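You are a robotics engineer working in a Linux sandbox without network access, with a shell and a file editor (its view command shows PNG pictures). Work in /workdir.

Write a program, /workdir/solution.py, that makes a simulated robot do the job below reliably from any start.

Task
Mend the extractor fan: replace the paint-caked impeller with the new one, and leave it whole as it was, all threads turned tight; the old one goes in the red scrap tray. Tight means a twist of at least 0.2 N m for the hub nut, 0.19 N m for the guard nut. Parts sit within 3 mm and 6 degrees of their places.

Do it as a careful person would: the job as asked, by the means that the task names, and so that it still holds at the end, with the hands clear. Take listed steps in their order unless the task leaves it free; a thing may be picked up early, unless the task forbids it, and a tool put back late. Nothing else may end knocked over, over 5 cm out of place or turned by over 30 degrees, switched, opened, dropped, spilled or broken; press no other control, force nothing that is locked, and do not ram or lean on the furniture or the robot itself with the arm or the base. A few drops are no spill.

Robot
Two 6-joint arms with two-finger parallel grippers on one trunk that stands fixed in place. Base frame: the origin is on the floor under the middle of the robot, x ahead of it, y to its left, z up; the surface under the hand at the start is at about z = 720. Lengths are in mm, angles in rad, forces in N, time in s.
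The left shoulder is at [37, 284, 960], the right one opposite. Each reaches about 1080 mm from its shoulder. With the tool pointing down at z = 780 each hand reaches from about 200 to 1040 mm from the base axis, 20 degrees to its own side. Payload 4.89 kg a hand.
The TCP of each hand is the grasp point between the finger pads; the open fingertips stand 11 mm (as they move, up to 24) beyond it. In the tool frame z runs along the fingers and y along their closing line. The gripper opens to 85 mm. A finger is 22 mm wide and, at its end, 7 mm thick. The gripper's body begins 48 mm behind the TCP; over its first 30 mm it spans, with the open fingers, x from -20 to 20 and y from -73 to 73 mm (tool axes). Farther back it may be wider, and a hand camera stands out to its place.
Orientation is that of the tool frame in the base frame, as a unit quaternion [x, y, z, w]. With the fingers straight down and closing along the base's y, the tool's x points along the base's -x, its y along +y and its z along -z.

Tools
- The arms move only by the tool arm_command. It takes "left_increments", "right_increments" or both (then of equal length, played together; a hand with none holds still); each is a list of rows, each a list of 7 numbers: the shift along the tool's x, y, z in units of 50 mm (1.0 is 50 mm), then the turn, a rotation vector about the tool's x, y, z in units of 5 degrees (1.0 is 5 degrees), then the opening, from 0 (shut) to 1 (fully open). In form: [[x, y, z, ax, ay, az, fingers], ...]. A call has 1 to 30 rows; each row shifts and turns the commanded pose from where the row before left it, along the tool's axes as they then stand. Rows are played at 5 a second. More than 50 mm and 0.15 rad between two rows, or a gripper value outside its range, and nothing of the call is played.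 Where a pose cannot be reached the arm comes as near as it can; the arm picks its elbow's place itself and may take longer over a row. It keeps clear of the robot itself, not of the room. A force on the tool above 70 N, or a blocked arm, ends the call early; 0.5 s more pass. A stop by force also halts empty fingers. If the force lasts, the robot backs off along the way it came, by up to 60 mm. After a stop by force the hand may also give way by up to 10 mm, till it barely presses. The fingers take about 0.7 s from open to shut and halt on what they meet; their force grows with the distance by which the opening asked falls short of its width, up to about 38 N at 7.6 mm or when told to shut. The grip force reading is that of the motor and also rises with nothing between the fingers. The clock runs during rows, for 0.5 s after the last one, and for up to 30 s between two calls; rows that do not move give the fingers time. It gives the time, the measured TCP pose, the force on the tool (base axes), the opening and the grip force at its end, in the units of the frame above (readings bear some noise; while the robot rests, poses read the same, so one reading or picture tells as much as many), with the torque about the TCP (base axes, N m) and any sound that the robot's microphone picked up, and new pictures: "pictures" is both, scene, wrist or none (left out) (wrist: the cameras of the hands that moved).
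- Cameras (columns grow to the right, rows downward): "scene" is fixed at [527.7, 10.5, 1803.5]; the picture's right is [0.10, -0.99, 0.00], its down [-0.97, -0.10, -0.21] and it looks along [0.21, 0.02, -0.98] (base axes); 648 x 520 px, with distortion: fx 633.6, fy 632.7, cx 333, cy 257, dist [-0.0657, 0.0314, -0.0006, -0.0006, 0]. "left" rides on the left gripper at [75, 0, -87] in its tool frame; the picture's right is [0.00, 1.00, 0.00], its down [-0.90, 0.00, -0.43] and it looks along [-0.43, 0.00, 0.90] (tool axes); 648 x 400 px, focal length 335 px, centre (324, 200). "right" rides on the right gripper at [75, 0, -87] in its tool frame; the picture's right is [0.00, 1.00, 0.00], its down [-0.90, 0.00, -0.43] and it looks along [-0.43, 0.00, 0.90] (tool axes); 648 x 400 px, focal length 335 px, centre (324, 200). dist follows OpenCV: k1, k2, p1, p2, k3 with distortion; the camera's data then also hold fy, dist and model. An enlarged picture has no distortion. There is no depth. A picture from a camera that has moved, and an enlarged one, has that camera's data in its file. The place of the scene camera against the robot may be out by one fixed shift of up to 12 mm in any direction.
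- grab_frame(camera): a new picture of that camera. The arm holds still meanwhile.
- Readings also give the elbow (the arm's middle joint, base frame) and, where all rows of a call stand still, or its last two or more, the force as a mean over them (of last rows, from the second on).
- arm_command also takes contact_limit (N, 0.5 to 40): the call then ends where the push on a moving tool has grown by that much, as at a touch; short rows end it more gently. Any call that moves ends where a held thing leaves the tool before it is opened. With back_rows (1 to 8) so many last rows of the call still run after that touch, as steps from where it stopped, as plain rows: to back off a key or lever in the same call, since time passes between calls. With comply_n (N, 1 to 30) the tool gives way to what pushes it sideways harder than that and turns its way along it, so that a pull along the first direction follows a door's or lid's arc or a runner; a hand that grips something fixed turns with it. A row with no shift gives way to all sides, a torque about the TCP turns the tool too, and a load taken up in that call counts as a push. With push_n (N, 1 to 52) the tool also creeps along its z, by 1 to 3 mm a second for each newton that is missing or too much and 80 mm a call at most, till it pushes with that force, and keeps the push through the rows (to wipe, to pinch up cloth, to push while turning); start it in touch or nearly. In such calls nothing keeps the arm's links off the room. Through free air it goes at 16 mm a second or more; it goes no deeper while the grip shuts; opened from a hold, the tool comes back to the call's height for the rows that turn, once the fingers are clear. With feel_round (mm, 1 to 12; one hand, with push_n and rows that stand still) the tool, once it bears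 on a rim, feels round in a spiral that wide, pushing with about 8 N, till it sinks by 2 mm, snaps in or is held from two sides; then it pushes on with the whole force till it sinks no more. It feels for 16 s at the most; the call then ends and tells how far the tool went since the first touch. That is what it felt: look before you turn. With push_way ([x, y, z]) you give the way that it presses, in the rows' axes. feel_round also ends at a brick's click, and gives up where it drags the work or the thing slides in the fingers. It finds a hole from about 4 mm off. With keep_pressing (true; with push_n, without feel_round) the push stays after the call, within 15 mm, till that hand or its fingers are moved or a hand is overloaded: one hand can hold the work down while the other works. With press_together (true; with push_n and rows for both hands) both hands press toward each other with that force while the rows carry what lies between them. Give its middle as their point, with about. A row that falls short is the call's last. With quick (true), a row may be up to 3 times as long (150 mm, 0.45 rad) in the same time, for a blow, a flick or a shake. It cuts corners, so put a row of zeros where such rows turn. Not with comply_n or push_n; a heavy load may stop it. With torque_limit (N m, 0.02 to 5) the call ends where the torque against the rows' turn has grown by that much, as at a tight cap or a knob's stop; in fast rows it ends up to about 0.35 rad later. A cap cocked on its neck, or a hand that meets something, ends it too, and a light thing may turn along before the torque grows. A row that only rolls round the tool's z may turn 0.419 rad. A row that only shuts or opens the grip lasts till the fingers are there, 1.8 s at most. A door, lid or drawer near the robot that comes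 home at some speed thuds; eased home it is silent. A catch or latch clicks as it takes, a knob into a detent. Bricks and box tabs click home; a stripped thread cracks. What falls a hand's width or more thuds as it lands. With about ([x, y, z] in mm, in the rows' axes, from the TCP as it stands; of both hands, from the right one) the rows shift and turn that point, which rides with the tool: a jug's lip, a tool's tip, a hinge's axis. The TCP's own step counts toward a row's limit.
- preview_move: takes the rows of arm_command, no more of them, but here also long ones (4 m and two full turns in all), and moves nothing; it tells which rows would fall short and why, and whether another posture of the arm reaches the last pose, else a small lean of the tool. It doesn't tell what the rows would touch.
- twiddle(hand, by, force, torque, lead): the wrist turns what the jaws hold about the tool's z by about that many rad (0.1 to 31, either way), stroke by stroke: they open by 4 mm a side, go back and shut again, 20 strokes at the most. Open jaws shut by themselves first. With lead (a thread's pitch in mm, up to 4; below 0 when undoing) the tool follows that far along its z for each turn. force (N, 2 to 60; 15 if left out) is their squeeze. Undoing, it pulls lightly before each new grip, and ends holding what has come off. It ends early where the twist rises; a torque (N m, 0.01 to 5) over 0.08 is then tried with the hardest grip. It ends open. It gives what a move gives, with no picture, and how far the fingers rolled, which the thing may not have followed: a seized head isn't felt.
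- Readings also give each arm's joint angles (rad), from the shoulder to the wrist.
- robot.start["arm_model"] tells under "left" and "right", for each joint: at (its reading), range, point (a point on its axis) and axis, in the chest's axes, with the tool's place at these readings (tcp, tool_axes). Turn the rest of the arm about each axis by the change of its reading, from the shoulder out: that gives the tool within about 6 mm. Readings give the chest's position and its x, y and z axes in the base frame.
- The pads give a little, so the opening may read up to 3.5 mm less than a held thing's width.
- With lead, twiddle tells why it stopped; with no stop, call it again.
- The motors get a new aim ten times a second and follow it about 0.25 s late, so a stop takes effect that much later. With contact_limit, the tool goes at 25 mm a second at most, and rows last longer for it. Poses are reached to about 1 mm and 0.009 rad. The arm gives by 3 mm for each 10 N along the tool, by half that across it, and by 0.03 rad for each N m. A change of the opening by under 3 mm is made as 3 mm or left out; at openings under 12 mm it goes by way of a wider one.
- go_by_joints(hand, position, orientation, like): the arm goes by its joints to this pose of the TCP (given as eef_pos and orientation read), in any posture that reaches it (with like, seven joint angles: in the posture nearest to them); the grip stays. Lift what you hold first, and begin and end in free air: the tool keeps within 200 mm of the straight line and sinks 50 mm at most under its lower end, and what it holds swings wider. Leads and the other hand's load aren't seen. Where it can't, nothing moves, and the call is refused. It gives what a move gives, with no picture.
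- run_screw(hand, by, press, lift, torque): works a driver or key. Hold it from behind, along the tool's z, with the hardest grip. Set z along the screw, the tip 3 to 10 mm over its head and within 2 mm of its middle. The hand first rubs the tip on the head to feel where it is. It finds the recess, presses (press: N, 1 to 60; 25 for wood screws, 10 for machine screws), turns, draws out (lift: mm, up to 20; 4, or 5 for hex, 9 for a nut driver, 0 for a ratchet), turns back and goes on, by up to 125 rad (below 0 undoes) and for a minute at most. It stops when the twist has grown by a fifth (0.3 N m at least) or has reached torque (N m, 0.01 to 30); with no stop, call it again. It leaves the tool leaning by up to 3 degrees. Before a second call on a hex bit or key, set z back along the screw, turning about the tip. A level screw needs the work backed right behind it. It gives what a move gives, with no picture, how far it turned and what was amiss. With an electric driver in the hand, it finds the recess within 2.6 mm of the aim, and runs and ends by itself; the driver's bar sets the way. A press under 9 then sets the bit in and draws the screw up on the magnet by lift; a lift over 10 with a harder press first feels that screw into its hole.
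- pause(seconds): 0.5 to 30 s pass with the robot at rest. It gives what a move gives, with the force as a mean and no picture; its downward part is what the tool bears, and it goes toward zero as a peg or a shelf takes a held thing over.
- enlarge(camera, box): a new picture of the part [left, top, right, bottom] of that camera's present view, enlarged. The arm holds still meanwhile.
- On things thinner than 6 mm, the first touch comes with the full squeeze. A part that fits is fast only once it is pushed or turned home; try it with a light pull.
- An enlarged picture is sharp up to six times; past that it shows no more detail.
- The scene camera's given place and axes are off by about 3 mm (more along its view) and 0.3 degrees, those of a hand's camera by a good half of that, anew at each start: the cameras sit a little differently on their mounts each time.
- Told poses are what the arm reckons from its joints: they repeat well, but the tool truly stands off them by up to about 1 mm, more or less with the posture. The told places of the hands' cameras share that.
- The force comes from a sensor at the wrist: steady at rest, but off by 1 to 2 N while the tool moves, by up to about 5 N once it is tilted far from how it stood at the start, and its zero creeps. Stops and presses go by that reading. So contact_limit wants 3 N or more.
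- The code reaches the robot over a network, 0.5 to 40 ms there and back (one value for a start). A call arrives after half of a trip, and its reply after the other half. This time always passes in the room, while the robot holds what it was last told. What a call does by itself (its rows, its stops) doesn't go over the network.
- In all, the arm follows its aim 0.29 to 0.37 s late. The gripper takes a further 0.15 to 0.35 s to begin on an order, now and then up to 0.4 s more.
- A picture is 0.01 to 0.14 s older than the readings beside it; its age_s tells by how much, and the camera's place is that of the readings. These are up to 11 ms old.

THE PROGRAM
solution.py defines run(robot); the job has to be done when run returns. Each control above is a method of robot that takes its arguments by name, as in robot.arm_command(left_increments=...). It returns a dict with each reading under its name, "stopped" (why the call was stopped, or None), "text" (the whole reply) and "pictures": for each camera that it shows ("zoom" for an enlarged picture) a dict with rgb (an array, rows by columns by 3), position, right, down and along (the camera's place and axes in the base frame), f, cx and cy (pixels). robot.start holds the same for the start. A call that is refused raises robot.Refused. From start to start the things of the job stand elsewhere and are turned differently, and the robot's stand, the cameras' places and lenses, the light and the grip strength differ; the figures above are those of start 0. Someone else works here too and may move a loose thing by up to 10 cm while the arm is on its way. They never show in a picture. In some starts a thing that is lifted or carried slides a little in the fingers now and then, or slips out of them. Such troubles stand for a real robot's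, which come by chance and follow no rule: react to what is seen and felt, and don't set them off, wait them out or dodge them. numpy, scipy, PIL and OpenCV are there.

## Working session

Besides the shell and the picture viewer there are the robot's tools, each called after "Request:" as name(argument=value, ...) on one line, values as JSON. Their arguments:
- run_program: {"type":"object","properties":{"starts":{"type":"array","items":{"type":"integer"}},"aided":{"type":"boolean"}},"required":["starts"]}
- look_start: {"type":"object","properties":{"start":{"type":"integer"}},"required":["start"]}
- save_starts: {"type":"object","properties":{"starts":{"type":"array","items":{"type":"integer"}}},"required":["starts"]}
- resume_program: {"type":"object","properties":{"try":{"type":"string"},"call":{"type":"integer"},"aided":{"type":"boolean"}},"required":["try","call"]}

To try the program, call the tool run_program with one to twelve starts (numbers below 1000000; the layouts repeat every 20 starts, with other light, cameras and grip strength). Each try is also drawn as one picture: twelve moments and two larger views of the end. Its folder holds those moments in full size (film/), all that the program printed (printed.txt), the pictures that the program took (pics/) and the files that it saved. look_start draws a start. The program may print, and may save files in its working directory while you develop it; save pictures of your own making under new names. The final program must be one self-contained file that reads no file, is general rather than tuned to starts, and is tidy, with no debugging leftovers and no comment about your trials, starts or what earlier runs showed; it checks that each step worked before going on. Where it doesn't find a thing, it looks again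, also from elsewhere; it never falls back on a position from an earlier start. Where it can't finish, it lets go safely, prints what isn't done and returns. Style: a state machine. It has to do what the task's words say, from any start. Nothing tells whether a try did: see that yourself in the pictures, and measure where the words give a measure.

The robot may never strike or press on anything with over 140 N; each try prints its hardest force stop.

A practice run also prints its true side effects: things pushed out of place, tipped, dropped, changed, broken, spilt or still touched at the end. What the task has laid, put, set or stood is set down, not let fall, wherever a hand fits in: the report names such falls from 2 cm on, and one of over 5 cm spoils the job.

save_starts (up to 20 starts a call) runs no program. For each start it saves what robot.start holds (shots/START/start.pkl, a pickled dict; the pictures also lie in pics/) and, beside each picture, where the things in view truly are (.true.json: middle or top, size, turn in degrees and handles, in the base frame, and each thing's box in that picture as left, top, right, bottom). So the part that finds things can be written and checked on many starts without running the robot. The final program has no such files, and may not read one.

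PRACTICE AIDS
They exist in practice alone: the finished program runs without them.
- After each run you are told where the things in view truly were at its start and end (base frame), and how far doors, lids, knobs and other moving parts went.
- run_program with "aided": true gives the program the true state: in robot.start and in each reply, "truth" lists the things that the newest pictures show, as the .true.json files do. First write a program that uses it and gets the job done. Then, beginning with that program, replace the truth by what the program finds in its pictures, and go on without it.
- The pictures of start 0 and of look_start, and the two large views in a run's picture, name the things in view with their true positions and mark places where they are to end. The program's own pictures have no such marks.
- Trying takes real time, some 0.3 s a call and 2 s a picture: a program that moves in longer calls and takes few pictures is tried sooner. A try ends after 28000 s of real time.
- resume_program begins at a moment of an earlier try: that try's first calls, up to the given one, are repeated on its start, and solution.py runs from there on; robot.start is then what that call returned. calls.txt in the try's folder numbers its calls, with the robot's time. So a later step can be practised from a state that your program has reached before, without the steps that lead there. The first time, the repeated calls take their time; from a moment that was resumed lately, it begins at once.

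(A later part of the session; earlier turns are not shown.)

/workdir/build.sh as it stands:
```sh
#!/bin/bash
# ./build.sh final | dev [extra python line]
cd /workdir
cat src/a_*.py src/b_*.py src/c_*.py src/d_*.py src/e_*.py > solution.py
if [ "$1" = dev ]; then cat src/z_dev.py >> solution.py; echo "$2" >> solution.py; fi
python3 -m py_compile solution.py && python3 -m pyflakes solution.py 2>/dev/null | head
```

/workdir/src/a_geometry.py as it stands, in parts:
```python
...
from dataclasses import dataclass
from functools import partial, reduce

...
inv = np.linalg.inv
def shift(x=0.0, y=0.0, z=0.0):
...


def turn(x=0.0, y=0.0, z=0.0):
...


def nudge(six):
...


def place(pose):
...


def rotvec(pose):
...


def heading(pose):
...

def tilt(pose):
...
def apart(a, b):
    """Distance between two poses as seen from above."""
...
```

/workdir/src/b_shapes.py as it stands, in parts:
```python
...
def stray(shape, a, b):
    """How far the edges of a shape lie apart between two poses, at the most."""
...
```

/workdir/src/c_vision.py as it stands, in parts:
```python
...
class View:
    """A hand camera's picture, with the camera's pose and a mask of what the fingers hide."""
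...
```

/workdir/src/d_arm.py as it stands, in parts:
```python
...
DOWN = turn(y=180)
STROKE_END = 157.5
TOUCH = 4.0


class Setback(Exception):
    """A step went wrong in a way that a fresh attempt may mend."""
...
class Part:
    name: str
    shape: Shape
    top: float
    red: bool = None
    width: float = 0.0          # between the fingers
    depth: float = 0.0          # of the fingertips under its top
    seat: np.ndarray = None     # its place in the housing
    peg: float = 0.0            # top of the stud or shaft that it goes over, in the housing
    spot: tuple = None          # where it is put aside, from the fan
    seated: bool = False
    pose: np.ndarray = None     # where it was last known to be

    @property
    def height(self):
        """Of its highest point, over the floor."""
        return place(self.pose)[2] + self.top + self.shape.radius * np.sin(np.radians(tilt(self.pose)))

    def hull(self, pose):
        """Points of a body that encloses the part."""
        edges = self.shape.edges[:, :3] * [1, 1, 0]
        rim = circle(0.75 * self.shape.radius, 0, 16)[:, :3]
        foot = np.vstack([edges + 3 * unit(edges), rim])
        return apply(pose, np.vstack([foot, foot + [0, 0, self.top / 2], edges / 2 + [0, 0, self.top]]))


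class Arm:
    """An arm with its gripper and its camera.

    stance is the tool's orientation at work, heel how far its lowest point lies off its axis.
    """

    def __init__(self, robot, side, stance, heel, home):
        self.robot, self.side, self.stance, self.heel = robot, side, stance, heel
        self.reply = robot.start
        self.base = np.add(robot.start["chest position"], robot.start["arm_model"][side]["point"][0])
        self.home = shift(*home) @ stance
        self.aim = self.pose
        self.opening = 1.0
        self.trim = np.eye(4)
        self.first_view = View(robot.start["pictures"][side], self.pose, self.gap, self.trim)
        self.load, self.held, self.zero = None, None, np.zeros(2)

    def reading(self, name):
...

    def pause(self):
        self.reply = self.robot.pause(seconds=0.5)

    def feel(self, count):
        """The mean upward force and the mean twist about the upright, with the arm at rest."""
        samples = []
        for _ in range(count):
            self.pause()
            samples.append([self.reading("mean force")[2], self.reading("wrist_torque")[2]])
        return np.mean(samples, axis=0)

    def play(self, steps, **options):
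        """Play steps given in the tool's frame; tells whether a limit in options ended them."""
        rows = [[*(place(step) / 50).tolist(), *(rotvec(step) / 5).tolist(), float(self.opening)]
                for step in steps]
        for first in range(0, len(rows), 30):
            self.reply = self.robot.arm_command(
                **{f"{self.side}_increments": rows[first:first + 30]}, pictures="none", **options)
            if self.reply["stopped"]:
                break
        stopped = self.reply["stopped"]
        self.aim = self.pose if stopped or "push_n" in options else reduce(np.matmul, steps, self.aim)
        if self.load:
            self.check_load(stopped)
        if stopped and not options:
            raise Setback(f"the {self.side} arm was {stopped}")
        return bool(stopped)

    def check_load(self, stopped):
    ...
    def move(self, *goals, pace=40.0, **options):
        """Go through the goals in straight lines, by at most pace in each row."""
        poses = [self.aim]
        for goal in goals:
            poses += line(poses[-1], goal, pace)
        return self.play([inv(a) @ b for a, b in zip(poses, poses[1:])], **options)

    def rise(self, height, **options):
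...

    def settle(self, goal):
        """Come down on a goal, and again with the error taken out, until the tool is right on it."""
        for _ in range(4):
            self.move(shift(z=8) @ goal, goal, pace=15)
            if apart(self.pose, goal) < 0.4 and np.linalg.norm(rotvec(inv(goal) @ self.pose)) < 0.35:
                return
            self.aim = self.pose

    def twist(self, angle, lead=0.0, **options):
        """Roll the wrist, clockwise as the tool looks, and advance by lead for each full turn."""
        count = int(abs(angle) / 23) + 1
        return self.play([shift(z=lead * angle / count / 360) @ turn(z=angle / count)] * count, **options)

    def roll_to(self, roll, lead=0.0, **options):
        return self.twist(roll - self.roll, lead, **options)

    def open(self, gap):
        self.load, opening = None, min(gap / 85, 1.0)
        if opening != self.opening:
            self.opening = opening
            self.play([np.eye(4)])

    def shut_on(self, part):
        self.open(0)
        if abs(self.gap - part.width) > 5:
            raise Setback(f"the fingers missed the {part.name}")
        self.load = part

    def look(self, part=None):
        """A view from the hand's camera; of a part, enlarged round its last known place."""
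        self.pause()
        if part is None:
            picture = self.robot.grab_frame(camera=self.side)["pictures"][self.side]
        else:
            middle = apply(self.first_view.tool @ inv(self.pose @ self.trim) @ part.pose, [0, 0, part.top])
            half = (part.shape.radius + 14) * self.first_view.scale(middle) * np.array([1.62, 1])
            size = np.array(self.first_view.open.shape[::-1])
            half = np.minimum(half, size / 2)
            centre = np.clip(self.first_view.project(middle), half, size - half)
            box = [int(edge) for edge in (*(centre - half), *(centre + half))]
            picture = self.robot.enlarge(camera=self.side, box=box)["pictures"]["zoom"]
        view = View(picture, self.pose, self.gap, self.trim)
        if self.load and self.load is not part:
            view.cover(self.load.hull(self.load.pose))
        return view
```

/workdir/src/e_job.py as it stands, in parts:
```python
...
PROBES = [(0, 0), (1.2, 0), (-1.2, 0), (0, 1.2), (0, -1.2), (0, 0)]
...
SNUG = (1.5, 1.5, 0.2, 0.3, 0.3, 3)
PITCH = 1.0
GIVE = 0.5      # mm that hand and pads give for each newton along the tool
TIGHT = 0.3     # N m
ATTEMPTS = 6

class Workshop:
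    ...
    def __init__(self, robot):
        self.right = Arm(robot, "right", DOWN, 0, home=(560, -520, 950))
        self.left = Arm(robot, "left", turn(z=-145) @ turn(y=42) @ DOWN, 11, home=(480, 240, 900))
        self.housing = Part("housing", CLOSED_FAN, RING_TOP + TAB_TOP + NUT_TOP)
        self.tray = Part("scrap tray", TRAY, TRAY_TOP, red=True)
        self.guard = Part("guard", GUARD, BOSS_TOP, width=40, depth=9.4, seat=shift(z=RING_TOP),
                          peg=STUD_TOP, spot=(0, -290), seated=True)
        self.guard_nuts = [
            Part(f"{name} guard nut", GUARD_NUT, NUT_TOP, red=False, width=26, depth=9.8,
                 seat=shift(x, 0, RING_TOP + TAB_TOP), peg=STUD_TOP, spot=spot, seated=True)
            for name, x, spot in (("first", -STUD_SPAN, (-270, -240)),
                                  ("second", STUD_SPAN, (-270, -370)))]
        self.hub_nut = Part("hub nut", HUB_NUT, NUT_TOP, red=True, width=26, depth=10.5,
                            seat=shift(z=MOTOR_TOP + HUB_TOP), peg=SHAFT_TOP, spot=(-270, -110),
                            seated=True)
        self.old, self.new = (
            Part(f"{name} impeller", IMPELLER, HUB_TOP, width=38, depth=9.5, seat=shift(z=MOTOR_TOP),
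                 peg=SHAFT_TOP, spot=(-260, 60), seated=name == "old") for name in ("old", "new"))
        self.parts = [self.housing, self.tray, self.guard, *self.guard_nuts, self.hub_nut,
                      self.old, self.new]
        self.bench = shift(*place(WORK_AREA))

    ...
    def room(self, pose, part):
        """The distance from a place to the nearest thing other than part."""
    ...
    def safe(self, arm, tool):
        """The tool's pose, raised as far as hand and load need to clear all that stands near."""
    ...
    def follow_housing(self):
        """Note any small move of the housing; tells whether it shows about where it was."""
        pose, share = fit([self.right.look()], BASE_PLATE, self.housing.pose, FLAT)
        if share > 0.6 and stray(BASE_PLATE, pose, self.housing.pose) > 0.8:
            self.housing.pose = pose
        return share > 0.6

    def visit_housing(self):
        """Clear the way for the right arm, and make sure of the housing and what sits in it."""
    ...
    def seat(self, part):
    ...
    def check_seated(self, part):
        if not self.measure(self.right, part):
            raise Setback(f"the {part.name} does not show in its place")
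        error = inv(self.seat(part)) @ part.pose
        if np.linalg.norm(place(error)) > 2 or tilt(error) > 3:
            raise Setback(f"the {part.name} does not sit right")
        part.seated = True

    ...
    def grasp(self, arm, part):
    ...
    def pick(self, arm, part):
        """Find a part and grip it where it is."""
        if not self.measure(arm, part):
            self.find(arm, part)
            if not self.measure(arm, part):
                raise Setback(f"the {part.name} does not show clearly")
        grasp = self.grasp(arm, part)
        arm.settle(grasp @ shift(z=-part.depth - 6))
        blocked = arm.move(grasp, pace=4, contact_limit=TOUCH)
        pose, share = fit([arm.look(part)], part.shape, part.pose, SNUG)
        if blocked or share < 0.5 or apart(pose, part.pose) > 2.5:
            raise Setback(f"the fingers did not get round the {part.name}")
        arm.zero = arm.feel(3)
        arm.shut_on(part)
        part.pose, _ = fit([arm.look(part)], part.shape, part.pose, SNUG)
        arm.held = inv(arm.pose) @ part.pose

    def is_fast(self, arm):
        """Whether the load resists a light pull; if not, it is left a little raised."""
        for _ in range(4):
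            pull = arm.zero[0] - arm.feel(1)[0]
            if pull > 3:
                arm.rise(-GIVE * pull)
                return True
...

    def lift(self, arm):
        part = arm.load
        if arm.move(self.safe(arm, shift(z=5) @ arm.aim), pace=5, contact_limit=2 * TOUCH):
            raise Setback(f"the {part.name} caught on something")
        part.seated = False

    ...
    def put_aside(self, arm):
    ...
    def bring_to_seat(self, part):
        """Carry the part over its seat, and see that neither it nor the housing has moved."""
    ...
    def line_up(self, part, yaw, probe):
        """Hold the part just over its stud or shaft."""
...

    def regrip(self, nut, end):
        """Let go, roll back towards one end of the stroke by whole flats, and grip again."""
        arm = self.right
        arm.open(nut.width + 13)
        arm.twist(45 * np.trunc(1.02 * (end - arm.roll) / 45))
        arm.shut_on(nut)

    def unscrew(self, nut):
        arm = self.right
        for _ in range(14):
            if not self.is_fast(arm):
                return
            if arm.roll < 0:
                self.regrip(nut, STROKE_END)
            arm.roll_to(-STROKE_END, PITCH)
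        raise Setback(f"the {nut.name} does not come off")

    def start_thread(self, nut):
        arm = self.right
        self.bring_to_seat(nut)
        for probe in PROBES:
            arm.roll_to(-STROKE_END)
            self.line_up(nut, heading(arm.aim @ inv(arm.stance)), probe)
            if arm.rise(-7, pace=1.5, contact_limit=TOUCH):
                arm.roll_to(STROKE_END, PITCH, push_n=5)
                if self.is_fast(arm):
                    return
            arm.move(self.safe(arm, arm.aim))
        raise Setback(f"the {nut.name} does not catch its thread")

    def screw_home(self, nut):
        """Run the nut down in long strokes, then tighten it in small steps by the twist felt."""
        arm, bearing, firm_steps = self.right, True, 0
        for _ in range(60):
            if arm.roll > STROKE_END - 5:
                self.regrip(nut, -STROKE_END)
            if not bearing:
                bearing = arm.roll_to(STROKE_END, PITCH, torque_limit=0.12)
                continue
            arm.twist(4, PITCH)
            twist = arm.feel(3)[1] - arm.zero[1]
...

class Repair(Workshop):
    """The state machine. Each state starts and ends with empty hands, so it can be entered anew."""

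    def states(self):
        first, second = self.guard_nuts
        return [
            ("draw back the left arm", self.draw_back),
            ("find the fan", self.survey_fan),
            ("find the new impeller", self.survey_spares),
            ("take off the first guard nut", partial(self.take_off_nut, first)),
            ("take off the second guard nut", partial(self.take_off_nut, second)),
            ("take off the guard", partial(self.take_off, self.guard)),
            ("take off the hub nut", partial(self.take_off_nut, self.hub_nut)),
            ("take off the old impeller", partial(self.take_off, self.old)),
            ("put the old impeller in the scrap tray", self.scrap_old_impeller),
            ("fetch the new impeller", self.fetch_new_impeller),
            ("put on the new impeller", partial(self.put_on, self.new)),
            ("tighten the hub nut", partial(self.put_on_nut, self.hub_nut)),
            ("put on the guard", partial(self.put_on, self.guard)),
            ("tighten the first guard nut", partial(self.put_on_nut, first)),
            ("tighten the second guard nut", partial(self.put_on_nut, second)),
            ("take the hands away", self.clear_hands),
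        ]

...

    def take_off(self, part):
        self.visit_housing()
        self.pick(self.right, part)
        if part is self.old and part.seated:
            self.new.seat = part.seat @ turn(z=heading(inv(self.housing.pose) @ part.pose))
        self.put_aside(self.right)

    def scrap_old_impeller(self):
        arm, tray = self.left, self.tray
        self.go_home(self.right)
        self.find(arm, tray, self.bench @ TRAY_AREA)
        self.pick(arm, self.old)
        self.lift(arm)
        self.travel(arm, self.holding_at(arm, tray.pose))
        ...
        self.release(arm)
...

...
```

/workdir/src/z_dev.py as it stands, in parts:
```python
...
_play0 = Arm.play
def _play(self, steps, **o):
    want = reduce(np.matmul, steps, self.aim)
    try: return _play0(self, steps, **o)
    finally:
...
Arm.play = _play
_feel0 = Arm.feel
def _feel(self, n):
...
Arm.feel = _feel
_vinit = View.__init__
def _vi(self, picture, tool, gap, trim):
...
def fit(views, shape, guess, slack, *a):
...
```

Request:
resume_program(try="019_start0", call=529, aided=true)

```text
start 0: the program ran to its end; ended at 857 s after 55 calls; force stops 0; side effects: fan spinner is still touched; picture: runs/021_start0/film.png
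truly, at the start (base frame, mm): new impeller middle [703.0, 179.0, 740.0], turned 105.0 degrees; fan guard middle [825.0, -95.0, 811.0], turned -90.0 degrees; hub nut middle [825.0, -95.0, 788.0], turned -90.0 degrees; guard nut middle [825.0, -9.0, 813.0], turned -90.0 degrees; guard nut middle [825.0, -181.0, 813.0], turned -90.0 degrees; paint-caked impeller middle [825.0, -98.0, 768.0], turned -90.0 degrees; fan scrap top [903.0, 251.0, 732.0], turned -90.0 degrees; fan housing middle [825.0, -95.0, 770.0], turned -90.0 degrees; red scrap tray middle [903.0, 251.0, 743.0], turned -90.0 degrees; extractor fan board middle [825.0, -95.0, 724.0], turned -90.0 degrees
truly, at the end (base frame, mm): new impeller middle [825.0, -92.0, 768.0], turned 126.0 degrees; fan guard middle [825.0, -385.0, 737.0], turned -90.0 degrees; hub nut middle [827.0, -94.0, 788.0], turned 99.0 degrees; guard nut middle [557.0, -335.0, 728.0], turned -45.0 degrees; paint-caked impeller middle [904.0, 248.0, 744.0], turned -90.0 degrees; fan scrap top [903.0, 251.0, 732.0], turned -90.0 degrees; fan housing middle [827.0, -94.0, 770.0], turned -90.0 degrees; extractor fan board middle [826.0, -95.0, 724.0], turned -90.0 degrees; leaflet middle [1137.0, -191.0, 853.0], turned -82.0 degrees; red scrap tray middle [903.0, 251.0, 743.0], turned -90.0 degrees
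.0, 86.0)]
shut['comply_n'] t=828.8 [827.8, -94.9, 809.5] [0.46 0.48] F [0.0, 1.6, 0.1] Tz 0.02 gap 25.9 j6 -141  [(788.0, 86.0)]
roll 4[] t=829.6 [827.8, -94.9, 809.5] [0.45 0.36] F [-0.3, 0.7, 0.7] Tz 0.15 gap 25.9 j6 -137  [(788.0, 83.0)]
roll 4[] t=830.4 [827.8, -94.9, 809.4] [0.46 0.34] F [-1.3, -0.4, 1.7] Tz 0.15 gap 25.9 j6 -133  [(788.0, 79.0)]
roll 4[] t=831.2 [827.7, -95.0, 809.4] [0.47 0.33] F [0.3, 1.2, 0.2] Tz 0.27 gap 25.9 j6 -129  [(788.0, 75.0)]
roll 4[] t=832.1 [827.7, -95.0, 809.4] [0.37 0.35] F [0.3, -1.1, 0.8] Tz 0.27 gap 25.9 j6 -126  [(788.0, 72.0)]
roll 4[] t=832.9 [827.7, -95.1, 809.4] [0.37 0.59] F [-1.6, 0.0, 1.4] Tz 0.34 gap 25.9 j6 -122  [(788.0, 68.0)]
roll 4[] t=833.7 [827.7, -95.1, 809.4] [0.34 0.47] F [-1.5, -0.2, 1.1] Tz 0.4 gap 25.9 j6 -118  [(788.0, 64.0)]
open[] t=834.9 [827.6, -95.1, 809.4] [0.34 0.47] F [0.0, 0.2, 0.6] Tz -0.01 gap 38.9 j6 -117  [(788.0, 64.0)]
pause t=845.4 [827.6, -95.1, 809.5] [0.34 0.47] F [0.0, 0.5, 0.6] Tz -0.02 gap 38.9 j6 -117  [(788.0, 64.0)]
shut['comply_n'] t=846.7 [827.7, -95.1, 809.5] [0.3  0.37] F [2.0, 1.2, 0.5] Tz 0.02 gap 25.9 j6 -117  [(788.0, 64.0)]
roll -3[] t=847.5 [827.7, -95.1, 809.5] [0.29 0.38] F [-0.4, 0.6, 0.4] Tz -0.3 gap 25.9 j6 -120  [(788.0, 66.0)]
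roll -3[] t=848.3 [827.7, -95.0, 809.5] [0.28 0.38] F [0.8, 0.8, 0.3] Tz -0.27 gap 25.9 j6 -122  [(788.0, 69.0)]
roll -3[] t=849.1 [827.8, -95.0, 809.5] [0.16 0.43] F [-0.9, -0.7, 1.0] Tz -0.3 gap 25.9 j6 -125  [(788.0, 72.0)]
roll -3[] t=850.0 [827.8, -95.0, 809.5] [0.26 0.4 ] F [1.7, -0.3, 0.7] Tz -0.25 gap 25.9 j6 -129  [(788.0, 75.0)]
roll -3[] t=850.8 [827.8, -95.0, 809.5] [0.14 0.44] F [-1.8, 0.9, 1.2] Tz -0.22 gap 25.9 j6 -132  [(788.0, 78.0)]
roll -3[] t=851.6 [827.8, -94.9, 809.5] [0.35 0.38] F [0.9, 0.4, 0.2] Tz -0.18 gap 25.9 j6 -135  [(788.0, 81.0)]
roll -3[] t=852.4 [827.8, -94.9, 809.5] [0.34 0.39] F [0.1, 2.0, 0.5] Tz -0.13 gap 25.9 j6 -138  [(788.0, 84.0)]
roll -3[] t=853.3 [827.8, -94.9, 809.5] [0.33 0.4 ] F [0.7, 1.9, 0.5] Tz -0.1 gap 25.9 j6 -141  [(788.0, 87.0)]
roll -3[] t=854.2 [827.8, -94.9, 809.5] [0.31 0.4 ] F [-0.1, 1.3, 0.5] Tz -0.12 gap 25.9 j6 -144  [(788.0, 90.0)]
roll -3[] t=855.0 [827.8, -94.8, 809.5] [0.19 0.43] F [0.0, 0.5, 0.4] Tz -0.08 gap 25.9 j6 -147  [(788.0, 93.0)]
roll -3[] t=855.8 [827.8, -94.6, 809.6] [0.18 0.44] F [0.7, -0.1, 0.2] Tz -0.06 gap 25.9 j6 -150  [(788.0, 96.0)]
roll -3[] t=856.7 [827.8, -94.6, 809.6] [0.17 0.44] F [0.2, 0.4, 0.7] Tz -0.07 gap 25.9 j6 -153  [(788.0, 99.0)]
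```

```bash
cd /workdir && cut -c1-170 runs/021_start0/printed.txt
```

```text
start t=751.9 [827.6, -93.5, 815.5] [0.24 0.1 ] F [-0.1, 0.3, 1.5] Tz 0.0 gap 28.1 j6 -158 stopped in row 5 (right hand): the force [(795.0, 128.0)]
roll 315['push_n', 'comply_n'] t=755.8 [826.8, -95.1, 814.2] [-0.25  0.4 ] F [-1.4, 0.3, 4.6] Tz 0.02 gap 27.5 j6 158  [(793.0, 179.0)]
pull['contact_limit'] t=757.4 [826.8, -95.0, 814.2] [-0.18  0.18] F [-1.1, 0.2, -0.5] Tz -0.02 gap 27.5 j6 158 stopped in row 5 (right hand): the force [(793.0, 179.0)]
pull['contact_limit'] t=758.5 [826.8, -95.0, 814.2] [-0.43  0.22] F [0.3, 0.2, -0.3] Tz -0.03 gap 27.5 j6 158 stopped in row 3 (right hand): the force [(793.0, 179.0)]
open[] t=759.7 [826.8, -94.9, 814.3] [-0.43  0.22] F [-0.2, 0.1, 0.3] Tz -0.01 gap 39.6 j6 158  [(793.0, 179.0)]
roll -315[] t=763.1 [827.4, -94.8, 814.0] [-0.65  0.51] F [0.3, 0.1, 0.5] Tz 0.0 gap 39.6 j6 -158  [(793.0, 179.0)]
shut['comply_n'] t=764.5 [827.4, -94.5, 814.1] [-0.65  0.51] F [0.6, 1.5, 1.2] Tz -0.01 gap 27.5 j6 -158  [(793.0, 179.0)]
roll 315['comply_n', 'torque_limit'] t=768.4 [827.4, -94.6, 813.2] [-0.51  0.44] F [-0.6, 0.0, 1.0] Tz 0.0 gap 27.5 j6 157  [(792.0, -135.0)]
open[] t=769.4 [827.4, -94.7, 813.2] [-0.51  0.44] F [-0.2, -0.1, 0.7] Tz 0.0 gap 39.6 j6 157  [(792.0, -135.0)]
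roll -315[] t=772.8 [827.2, -94.9, 813.7] [-0.89  0.41] F [-0.3, -0.2, 0.3] Tz -0.02 gap 39.6 j6 -158  [(792.0, -135.0)]
shut['comply_n'] t=774.2 [827.2, -94.6, 812.7] [-0.88  0.53] F [-0.1, 1.5, 0.4] Tz -0.02 gap 27.5 j6 -158  [(792.0, -135.0)]
roll 315['comply_n', 'torque_limit'] t=778.5 [827.4, -94.6, 812.0] [-0.83 -0.03] F [-1.3, 0.3, 0.9] Tz 0.02 gap 27.5 j6 157  [(791.0, -89.0)]
open[] t=780.1 [827.4, -94.6, 811.9] [-0.8  -0.14] F [-0.1, -0.1, 0.7] Tz 0.0 gap 39.2 j6 157  [(791.0, -89.0)]
roll -315[] t=783.6 [827.5, -94.7, 812.3] [-1.27 -0.13] F [0.1, 0.1, 0.4] Tz 0.0 gap 39.2 j6 -158  [(791.0, -89.0)]
shut['comply_n'] t=784.8 [827.5, -94.4, 812.2] [-1.15 -0.03] F [0.7, 0.6, 0.7] Tz 0.0 gap 27.5 j6 -158  [(791.0, -89.0)]
roll 315['comply_n', 'torque_limit'] t=788.6 [827.4, -94.4, 811.2] [-0.8  -0.14] F [-0.4, 0.3, 0.8] Tz 0.02 gap 27.2 j6 158  [(791.0, -42.0)]
open[] t=789.9 [827.4, -94.4, 811.3] [-0.8  -0.14] F [-0.2, -0.4, 0.9] Tz 0.0 gap 39.2 j6 158  [(791.0, -42.0)]
roll -315[] t=793.3 [827.0, -94.6, 811.4] [-0.83 -0.4 ] F [-0.3, 0.0, 0.1] Tz -0.01 gap 39.2 j6 -158  [(791.0, -42.0)]
shut['comply_n'] t=794.7 [827.0, -94.2, 811.5] [-0.83 -0.28] F [0.0, 2.1, 0.7] Tz 0.0 gap 27.2 j6 -158  [(791.0, -42.0)]
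roll 315['comply_n', 'torque_limit'] t=798.6 [827.1, -94.9, 810.5] [-0.76  0.11] F [-1.0, 2.8, 0.7] Tz 0.02 gap 27.2 j6 157  [(790.0, 4.0)]
open[] t=799.8 [827.3, -95.8, 810.4] [-0.62 -0.32] F [0.0, -0.2, 0.3] Tz -0.01 gap 39.2 j6 158  [(790.0, 4.0)]
roll -315[] t=803.2 [827.5, -95.7, 810.8] [-0.37 -0.32] F [-0.3, 0.5, 0.4] Tz 0.0 gap 39.2 j6 -158  [(790.0, 4.0)]
shut['comply_n'] t=804.6 [827.6, -94.6, 811.3] [-0.46  0.04] F [-0.5, -1.0, 0.7] Tz -0.01 gap 27.2 j6 -158  [(790.0, 5.0)]
roll 315['comply_n', 'torque_limit'] t=808.5 [827.3, -94.4, 810.1] [-0.18  0.18] F [0.4, 0.3, 0.5] Tz 0.01 gap 26.8 j6 157  [(789.0, 52.0)]
open[] t=809.7 [827.2, -94.4, 810.2] [0.29 0.22] F [0.1, -0.2, 0.6] Tz -0.02 gap 38.9 j6 157  [(789.0, 52.0)]
roll -315[] t=813.1 [827.1, -94.5, 809.9] [0.24 0.1 ] F [-0.1, 0.0, 0.2] Tz 0.0 gap 38.9 j6 -158  [(789.0, 52.0)]
shut['comply_n'] t=814.4 [827.1, -94.4, 810.0] [0.35 0.09] F [0.4, 0.8, 0.2] Tz -0.04 gap 26.8 j6 -157  [(789.0, 52.0)]
roll 315['comply_n', 'torque_limit'] t=818.2 [827.7, -94.4, 809.4] [0.4  0.61] F [-0.4, 0.9, 0.2] Tz 0.05 gap 25.9 j6 157  [(788.0, 102.0)]
open[] t=819.4 [827.6, -94.5, 810.5] [0.4  0.61] F [-0.2, -0.1, 0.4] Tz -0.01 gap 39.2 j6 157  [(788.0, 102.0)]
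roll -315[] t=822.8 [827.8, -94.7, 809.0] [0.27 0.55] F [-0.3, 0.1, 0.4] Tz 0.0 gap 39.2 j6 -158  [(788.0, 102.0)]
shut['comply_n'] t=824.3 [827.8, -94.8, 809.4] [0.17 0.68] F [-0.3, 0.7, 0.2] Tz 0.02 gap 25.9 j6 -158  [(788.0, 102.0)]
roll 315['comply_n', 'torque_limit'] t=825.3 [827.8, -94.9, 809.4] [0.46 0.48] F [-0.3, 0.0, 0.9] Tz -0.13 gap 25.9 j6 -141 stopped in row 3 (right hand): the torqu [(788
open[] t=826.5 [827.8, -94.9, 809.4] [0.46 0.48] F [-0.2, -0.1, 0.3] Tz 0.0 gap 39.2 j6 -141  [(788.0, 86.0)]
roll 0[] t=827.3 [827.8, -94.9, 809.4] [0.46 0.48] F [0.0, 0.1, 0.2] Tz 0.01 gap 39.2 j6 -141  [(788.0, 86.0)]
shut['comply_n'] t=828.8 [827.8, -94.9, 809.5] [0.46 0.48] F [0.0, 1.6, 0.1] Tz 0.02 gap 25.9 j6 -141  [(788.0, 86.0)]
roll 4[] t=829.6 [827.8, -94.9, 809.5] [0.45 0.36] F [-0.3, 0.7, 0.7] Tz 0.15 gap 25.9 j6 -137  [(788.0, 83.0)]
roll 4[] t=830.4 [827.8, -94.9, 809.4] [0.46 0.34] F [-1.3, -0.4, 1.7] Tz 0.15 gap 25.9 j6 -133  [(788.0, 79.0)]
roll 4[] t=831.2 [827.7, -95.0, 809.4] [0.47 0.33] F [0.3, 1.2, 0.2] Tz 0.27 gap 25.9 j6 -129  [(788.0, 75.0)]
roll 4[] t=832.1 [827.7, -95.0, 809.4] [0.37 0.35] F [0.3, -1.1, 0.8] Tz 0.27 gap 25.9 j6 -126  [(788.0, 72.0)]
roll 4[] t=832.9 [827.7, -95.1, 809.4] [0.37 0.59] F [-1.6, 0.0, 1.4] Tz 0.34 gap 25.9 j6 -122  [(788.0, 68.0)]
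roll 4[] t=833.7 [827.7, -95.1, 809.4] [0.34 0.47] F [-1.5, -0.2, 1.1] Tz 0.4 gap 25.9 j6 -118  [(788.0, 64.0)]
open[] t=834.9 [827.6, -95.1, 809.4] [0.34 0.47] F [0.0, 0.2, 0.6] Tz -0.01 gap 38.9 j6 -117  [(788.0, 64.0)]
pause t=845.4 [827.6, -95.1, 809.5] [0.34 0.47] F [0.0, 0.5, 0.6] Tz -0.02 gap 38.9 j6 -117  [(788.0, 64.0)]
shut['comply_n'] t=846.7 [827.7, -95.1, 809.5] [0.3  0.37] F [2.0, 1.2, 0.5] Tz 0.02 gap 25.9 j6 -117  [(788.0, 64.0)]
roll -3[] t=847.5 [827.7, -95.1, 809.5] [0.29 0.38] F [-0.4, 0.6, 0.4] Tz -0.3 gap 25.9 j6 -120  [(788.0, 66.0)]
roll -3[] t=848.3 [827.7, -95.0, 809.5] [0.28 0.38] F [0.8, 0.8, 0.3] Tz -0.27 gap 25.9 j6 -122  [(788.0, 69.0)]
roll -3[] t=849.1 [827.8, -95.0, 809.5] [0.16 0.43] F [-0.9, -0.7, 1.0] Tz -0.3 gap 25.9 j6 -125  [(788.0, 72.0)]
roll -3[] t=850.0 [827.8, -95.0, 809.5] [0.26 0.4 ] F [1.7, -0.3, 0.7] Tz -0.25 gap 25.9 j6 -129  [(788.0, 75.0)]
roll -3[] t=850.8 [827.8, -95.0, 809.5] [0.14 0.44] F [-1.8, 0.9, 1.2] Tz -0.22 gap 25.9 j6 -132  [(788.0, 78.0)]
roll -3[] t=851.6 [827.8, -94.9, 809.5] [0.35 0.38] F [0.9, 0.4, 0.2] Tz -0.18 gap 25.9 j6 -135  [(788.0, 81.0)]
roll -3[] t=852.4 [827.8, -94.9, 809.5] [0.34 0.39] F [0.1, 2.0, 0.5] Tz -0.13 gap 25.9 j6 -138  [(788.0, 84.0)]
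roll -3[] t=853.3 [827.8, -94.9, 809.5] [0.33 0.4 ] F [0.7, 1.9, 0.5] Tz -0.1 gap 25.9 j6 -141  [(788.0, 87.0)]
roll -3[] t=854.2 [827.8, -94.9, 809.5] [0.31 0.4 ] F [-0.1, 1.3, 0.5] Tz -0.12 gap 25.9 j6 -144  [(788.0, 90.0)]
roll -3[] t=855.0 [827.8, -94.8, 809.5] [0.19 0.43] F [0.0, 0.5, 0.4] Tz -0.08 gap 25.9 j6 -147  [(788.0, 93.0)]
roll -3[] t=855.8 [827.8, -94.6, 809.6] [0.18 0.44] F [0.7, -0.1, 0.2] Tz -0.06 gap 25.9 j6 -150  [(788.0, 96.0)]
roll -3[] t=856.7 [827.8, -94.6, 809.6] [0.17 0.44] F [0.2, 0.4, 0.7] Tz -0.07 gap 25.9 j6 -153  [(788.0, 99.0)]
```

```bash
cd /workdir && python3 - <<'EOF'
import re
p='src/d_arm.py'; s=open(p).read()
def rep(a,b):
    global s
    assert s.count(a)==1,(s.count(a),a)
    s=s.replace(a,b)
rep('''TOUCH = 4.0
''','''TOUCH, YIELD = 4.0, 1.0     # N
''')
rep('''        self.load, self.held, self.zero = None, None, np.zeros(2)
''','''        self.load, self.held = None, None
''')
rep('''    def pause(self):
        self.reply = self.robot.pause(seconds=0.5)

    def feel(self, count):
        """The mean upward force and the mean twist about the upright, with the arm at rest."""
        samples = []
        for _ in range(count):
            self.pause()
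            samples.append([self.reading("mean force")[2], self.reading("wrist_torque")[2]])
        return np.mean(samples, axis=0)

    def play(self, steps, **options):
        """Play steps given in the tool's frame; tells whether a limit in options ended them."""
        rows = [[*(place(step) / 50).tolist(), *(rotvec(step) / 5).tolist(), float(self.opening)]
                for step in steps]
''','''    @property
    def yaw(self):
        return heading(self.aim @ inv(self.stance))

    @property
    def torque(self):
        return self.reading("wrist_torque")[2]

    def pause(self):
        self.reply = self.robot.pause(seconds=0.5)

    def play(self, poses, **options):
        """Go through poses, one to a row; tells whether a limit in options ended the move."""
        poses = [self.aim] + [shift(*place(pose).round(1) - place(pose)) @ pose for pose in poses]
        steps = [inv(a) @ b for a, b in zip(poses, poses[1:])]
        rows = [[*(place(step) / 50).tolist(), *(rotvec(step) / 5).tolist(), float(self.opening)]
                for step in steps]
''')
rep('''        self.aim = self.pose if stopped or "push_n" in options else reduce(np.matmul, steps, self.aim)
        if self.load:
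            self.check_load(stopped)
        if stopped and not options:
''','''        self.aim = self.pose if stopped or "comply_n" in options else poses[-1]
        if self.load:
            self.check_load(stopped)
        if stopped and not any(option.endswith("limit") for option in options):
''')
rep('''        return self.play([inv(a) @ b for a, b in zip(poses, poses[1:])], **options)
''','''        return self.play(poses[1:], **options)
''')
a=s.index('    def settle(self, goal):'); b=s.index('    def look(self, part=None):')
s=s[:a]+'''    def settle(self, goal):
        """Come down on a goal several times, each time with the mean error so far taken out."""
        for count in (2, 3, 4):
            self.move(shift(z=8) @ goal, goal, pace=15)
            error = inv(self.aim) @ self.pose
            self.aim = self.aim @ nudge(np.append(place(error), rotvec(error)) / count)
        self.move(goal)

    def twist(self, angle, lead=0.0, **options):
        """Roll the wrist, clockwise as the tool looks, and advance by lead for each full turn."""
        angles = np.linspace(0, angle, int(abs(angle) / 23) + 2)[1:]
        return self.play([self.aim @ shift(z=lead * a / 360) @ turn(z=a) for a in angles], **options)

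    def roll_to(self, roll, lead=0.0, **options):
        return self.twist(roll - self.roll, lead, **options)

    def open(self, gap, **options):
        self.load, opening = None, min(gap / 85, 1.0)
        if opening != self.opening:
            self.opening = opening
            self.play([self.aim], **options)

    def shut_on(self, part):
        self.open(0, comply_n=YIELD)
        if abs(self.gap - part.width) > 5:
            raise Setback(f"the fingers missed the {part.name}")
        self.load, self.held = part, inv(self.pose) @ part.pose

'''+s[b:]
open(p,'w').write(s)

p='src/a_geometry.py'; s=open(p).read()
rep('from functools import partial, reduce','from functools import partial')
open(p,'w').write(s)

p='src/e_job.py'; s=open(p).read()
rep('''GIVE = 0.5      # mm that hand and pads give for each newton along the tool
TIGHT = 0.3     # N m
''','''BEARING, TIGHT = 0.12, 0.33     # N m
''')
rep('''stray(BASE_PLATE, pose, self.housing.pose) > 0.8''','''stray(BASE_PLATE, pose, self.housing.pose) > 1.8''')
rep('''        if np.linalg.norm(place(error)) > 2 or tilt(error) > 3:''','''        if np.linalg.norm(place(error)) > 3 or tilt(error) > 3:''')
a=s.index('        grasp = self.grasp(arm, part)\n        arm.settle'); b=s.index('    def lift(self, arm):')
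s=s[:a]+'''        grasp = self.grasp(arm, part)
        arm.move(grasp @ shift(z=-part.depth - 6), pace=15)
        blocked = arm.move(grasp, pace=4, contact_limit=TOUCH)
        pose, share = fit([arm.look(part)], part.shape, part.pose, SNUG)
        if blocked or share < 0.5 or apart(pose, part.pose) > 2.5:
            raise Setback(f"the fingers did not get round the {part.name}")
        arm.shut_on(part)
        if part in self.nuts and self.room(part.pose, part) > 45:
            self.regrip(part, arm.roll - 90)
        part.pose, _ = fit([arm.look(part)], part.shape, part.pose, SNUG)
        arm.held = inv(arm.pose) @ part.pose

    def is_fast(self, arm):
        """Whether the load resists a light pull, twice over; if not, it is left a little raised."""
        return all(arm.rise(8, pace=1, contact_limit=TOUCH) for _ in range(2))

'''+s[b:]
rep('''        self.parts = [self.housing, self.tray, self.guard, *self.guard_nuts, self.hub_nut,
                      self.old, self.new]
''','''        self.nuts = [*self.guard_nuts, self.hub_nut]
        self.parts = [self.housing, self.tray, self.guard, self.old, self.new, *self.nuts]
''')
a=s.index('    def regrip(self, nut, end):'); b=s.index('class Repair(Workshop):')
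s=s[:a]+'''    def regrip(self, nut, end):
        """Let go, roll towards end by whole flats and grip again; gives the torque sensor's zero."""
        arm = self.right
        nut.pose = shift(*place(arm.pose)[:2], place(nut.pose)[2])
        arm.open(nut.width + 13)
        arm.move(shift(*place(self.grasp(arm, nut))) @ turn(z=arm.yaw) @ DOWN)
        arm.twist(45 * np.trunc(1.02 * (end - arm.roll) / 45))
        zero = arm.torque
        arm.shut_on(nut)
        return zero

    def unscrew(self, nut):
        """Turn the nut until it comes away, and note where the hand felt its thread to be."""
        arm, felt = self.right, []
        while self.is_fast(arm):
            felt.append(place(inv(self.housing.pose) @ arm.pose))
            if len(felt) > 12:
                raise Setback(f"the {nut.name} does not come off")
            self.regrip(nut, STROKE_END)
            arm.roll_to(-STROKE_END, PITCH, comply_n=YIELD)
        if len(felt) > 3:
            nut.seat[:2, 3] = np.median(felt, axis=0)[:2]

    def start_thread(self, nut):
        arm = self.right
        self.bring_to_seat(nut)
        arm.held[:2, 3] = 0     # Grips from two sides have centred the nut.
        for probe in PROBES:
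            arm.roll_to(-STROKE_END)
            self.line_up(nut, arm.yaw, probe)
            if arm.rise(-7, pace=1.5, contact_limit=TOUCH):
                arm.roll_to(STROKE_END, PITCH, push_n=5, comply_n=YIELD)
                if self.is_fast(arm):
                    return
            arm.move(self.safe(arm, arm.aim))
        raise Setback(f"the {nut.name} does not catch its thread")

    def screw_home(self, nut):
        for _ in range(10):
            self.regrip(nut, -STROKE_END)
            bears = self.right.roll_to(STROKE_END, PITCH, comply_n=YIELD, torque_limit=BEARING)
            if bears and self.tighten(nut):
                return
        raise Setback(f"the {nut.name} does not get tight")

    def tighten(self, nut):
        """Turn a nut that bears in small steps; tells whether the twist came up to TIGHT."""
        arm, twists = self.right, [0, 0]
        zero = self.regrip(nut, -STROKE_END)
        for _ in range(18):
            arm.twist(4)
            twists.append(arm.torque - zero)
            if np.mean(twists[-3:]) > TIGHT:
                return True
        return False


'''+s[b:]
rep('''            ("take off the guard", partial(self.take_off, self.guard)),''','''            ("take off the guard", self.take_off_guard),''')
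rep('''            ("take off the old impeller", partial(self.take_off, self.old)),''','''            ("take off the old impeller", self.take_off_impeller),''')
a=s.index('    def take_off(self, part):'); b=s.index('    def scrap_old_impeller(self):')
s=s[:a]+'''    def take_off_guard(self):
        self.visit_housing()
        first, second = (place(nut.seat) * [1, 1, 0] for nut in self.guard_nuts)
        self.guard.seat = shift(*(first + second) / 2 + [0, 0, RING_TOP])
        self.pick(self.right, self.guard)
        self.put_aside(self.right)

    def take_off_impeller(self):
        self.visit_housing()
        self.pick(self.right, self.old)
        if self.old.seated:
            self.new.seat = (shift(*place(self.hub_nut.seat)[:2], MOTOR_TOP)
                             @ turn(z=heading(inv(self.housing.pose) @ self.old.pose)))
        self.put_aside(self.right)

'''+s[b:]
rep('''        if not self.is_fast(arm):
            self.start_thread(nut)
        self.screw_home(nut)''','''        self.unscrew(nut)       # Only after a setback can it be on its thread.
        self.start_thread(nut)
        self.screw_home(nut)''')
open(p,'w').write(s)

p='src/z_dev.py'; s=open(p).read()
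rep('''def _play(self, steps, **o):
    want = reduce(np.matmul, steps, self.aim)
''','''def _play(self, steps, **o):
    want = steps[-1]
''')
a=s.index('_feel0 = Arm.feel'); b=s.index('_vinit = View.__init__')
s=s[:a]+s[b:]
open(p,'w').write(s)
EOF
./build.sh dev
```

```text
(no output)
```

```bash
cd /workdir && sed -i 's/self.room(part.pose, part) > 45/self.room(part.pose, part) > 50/' src/e_job.py && ./build.sh dev && nproc
```

```text
2
```

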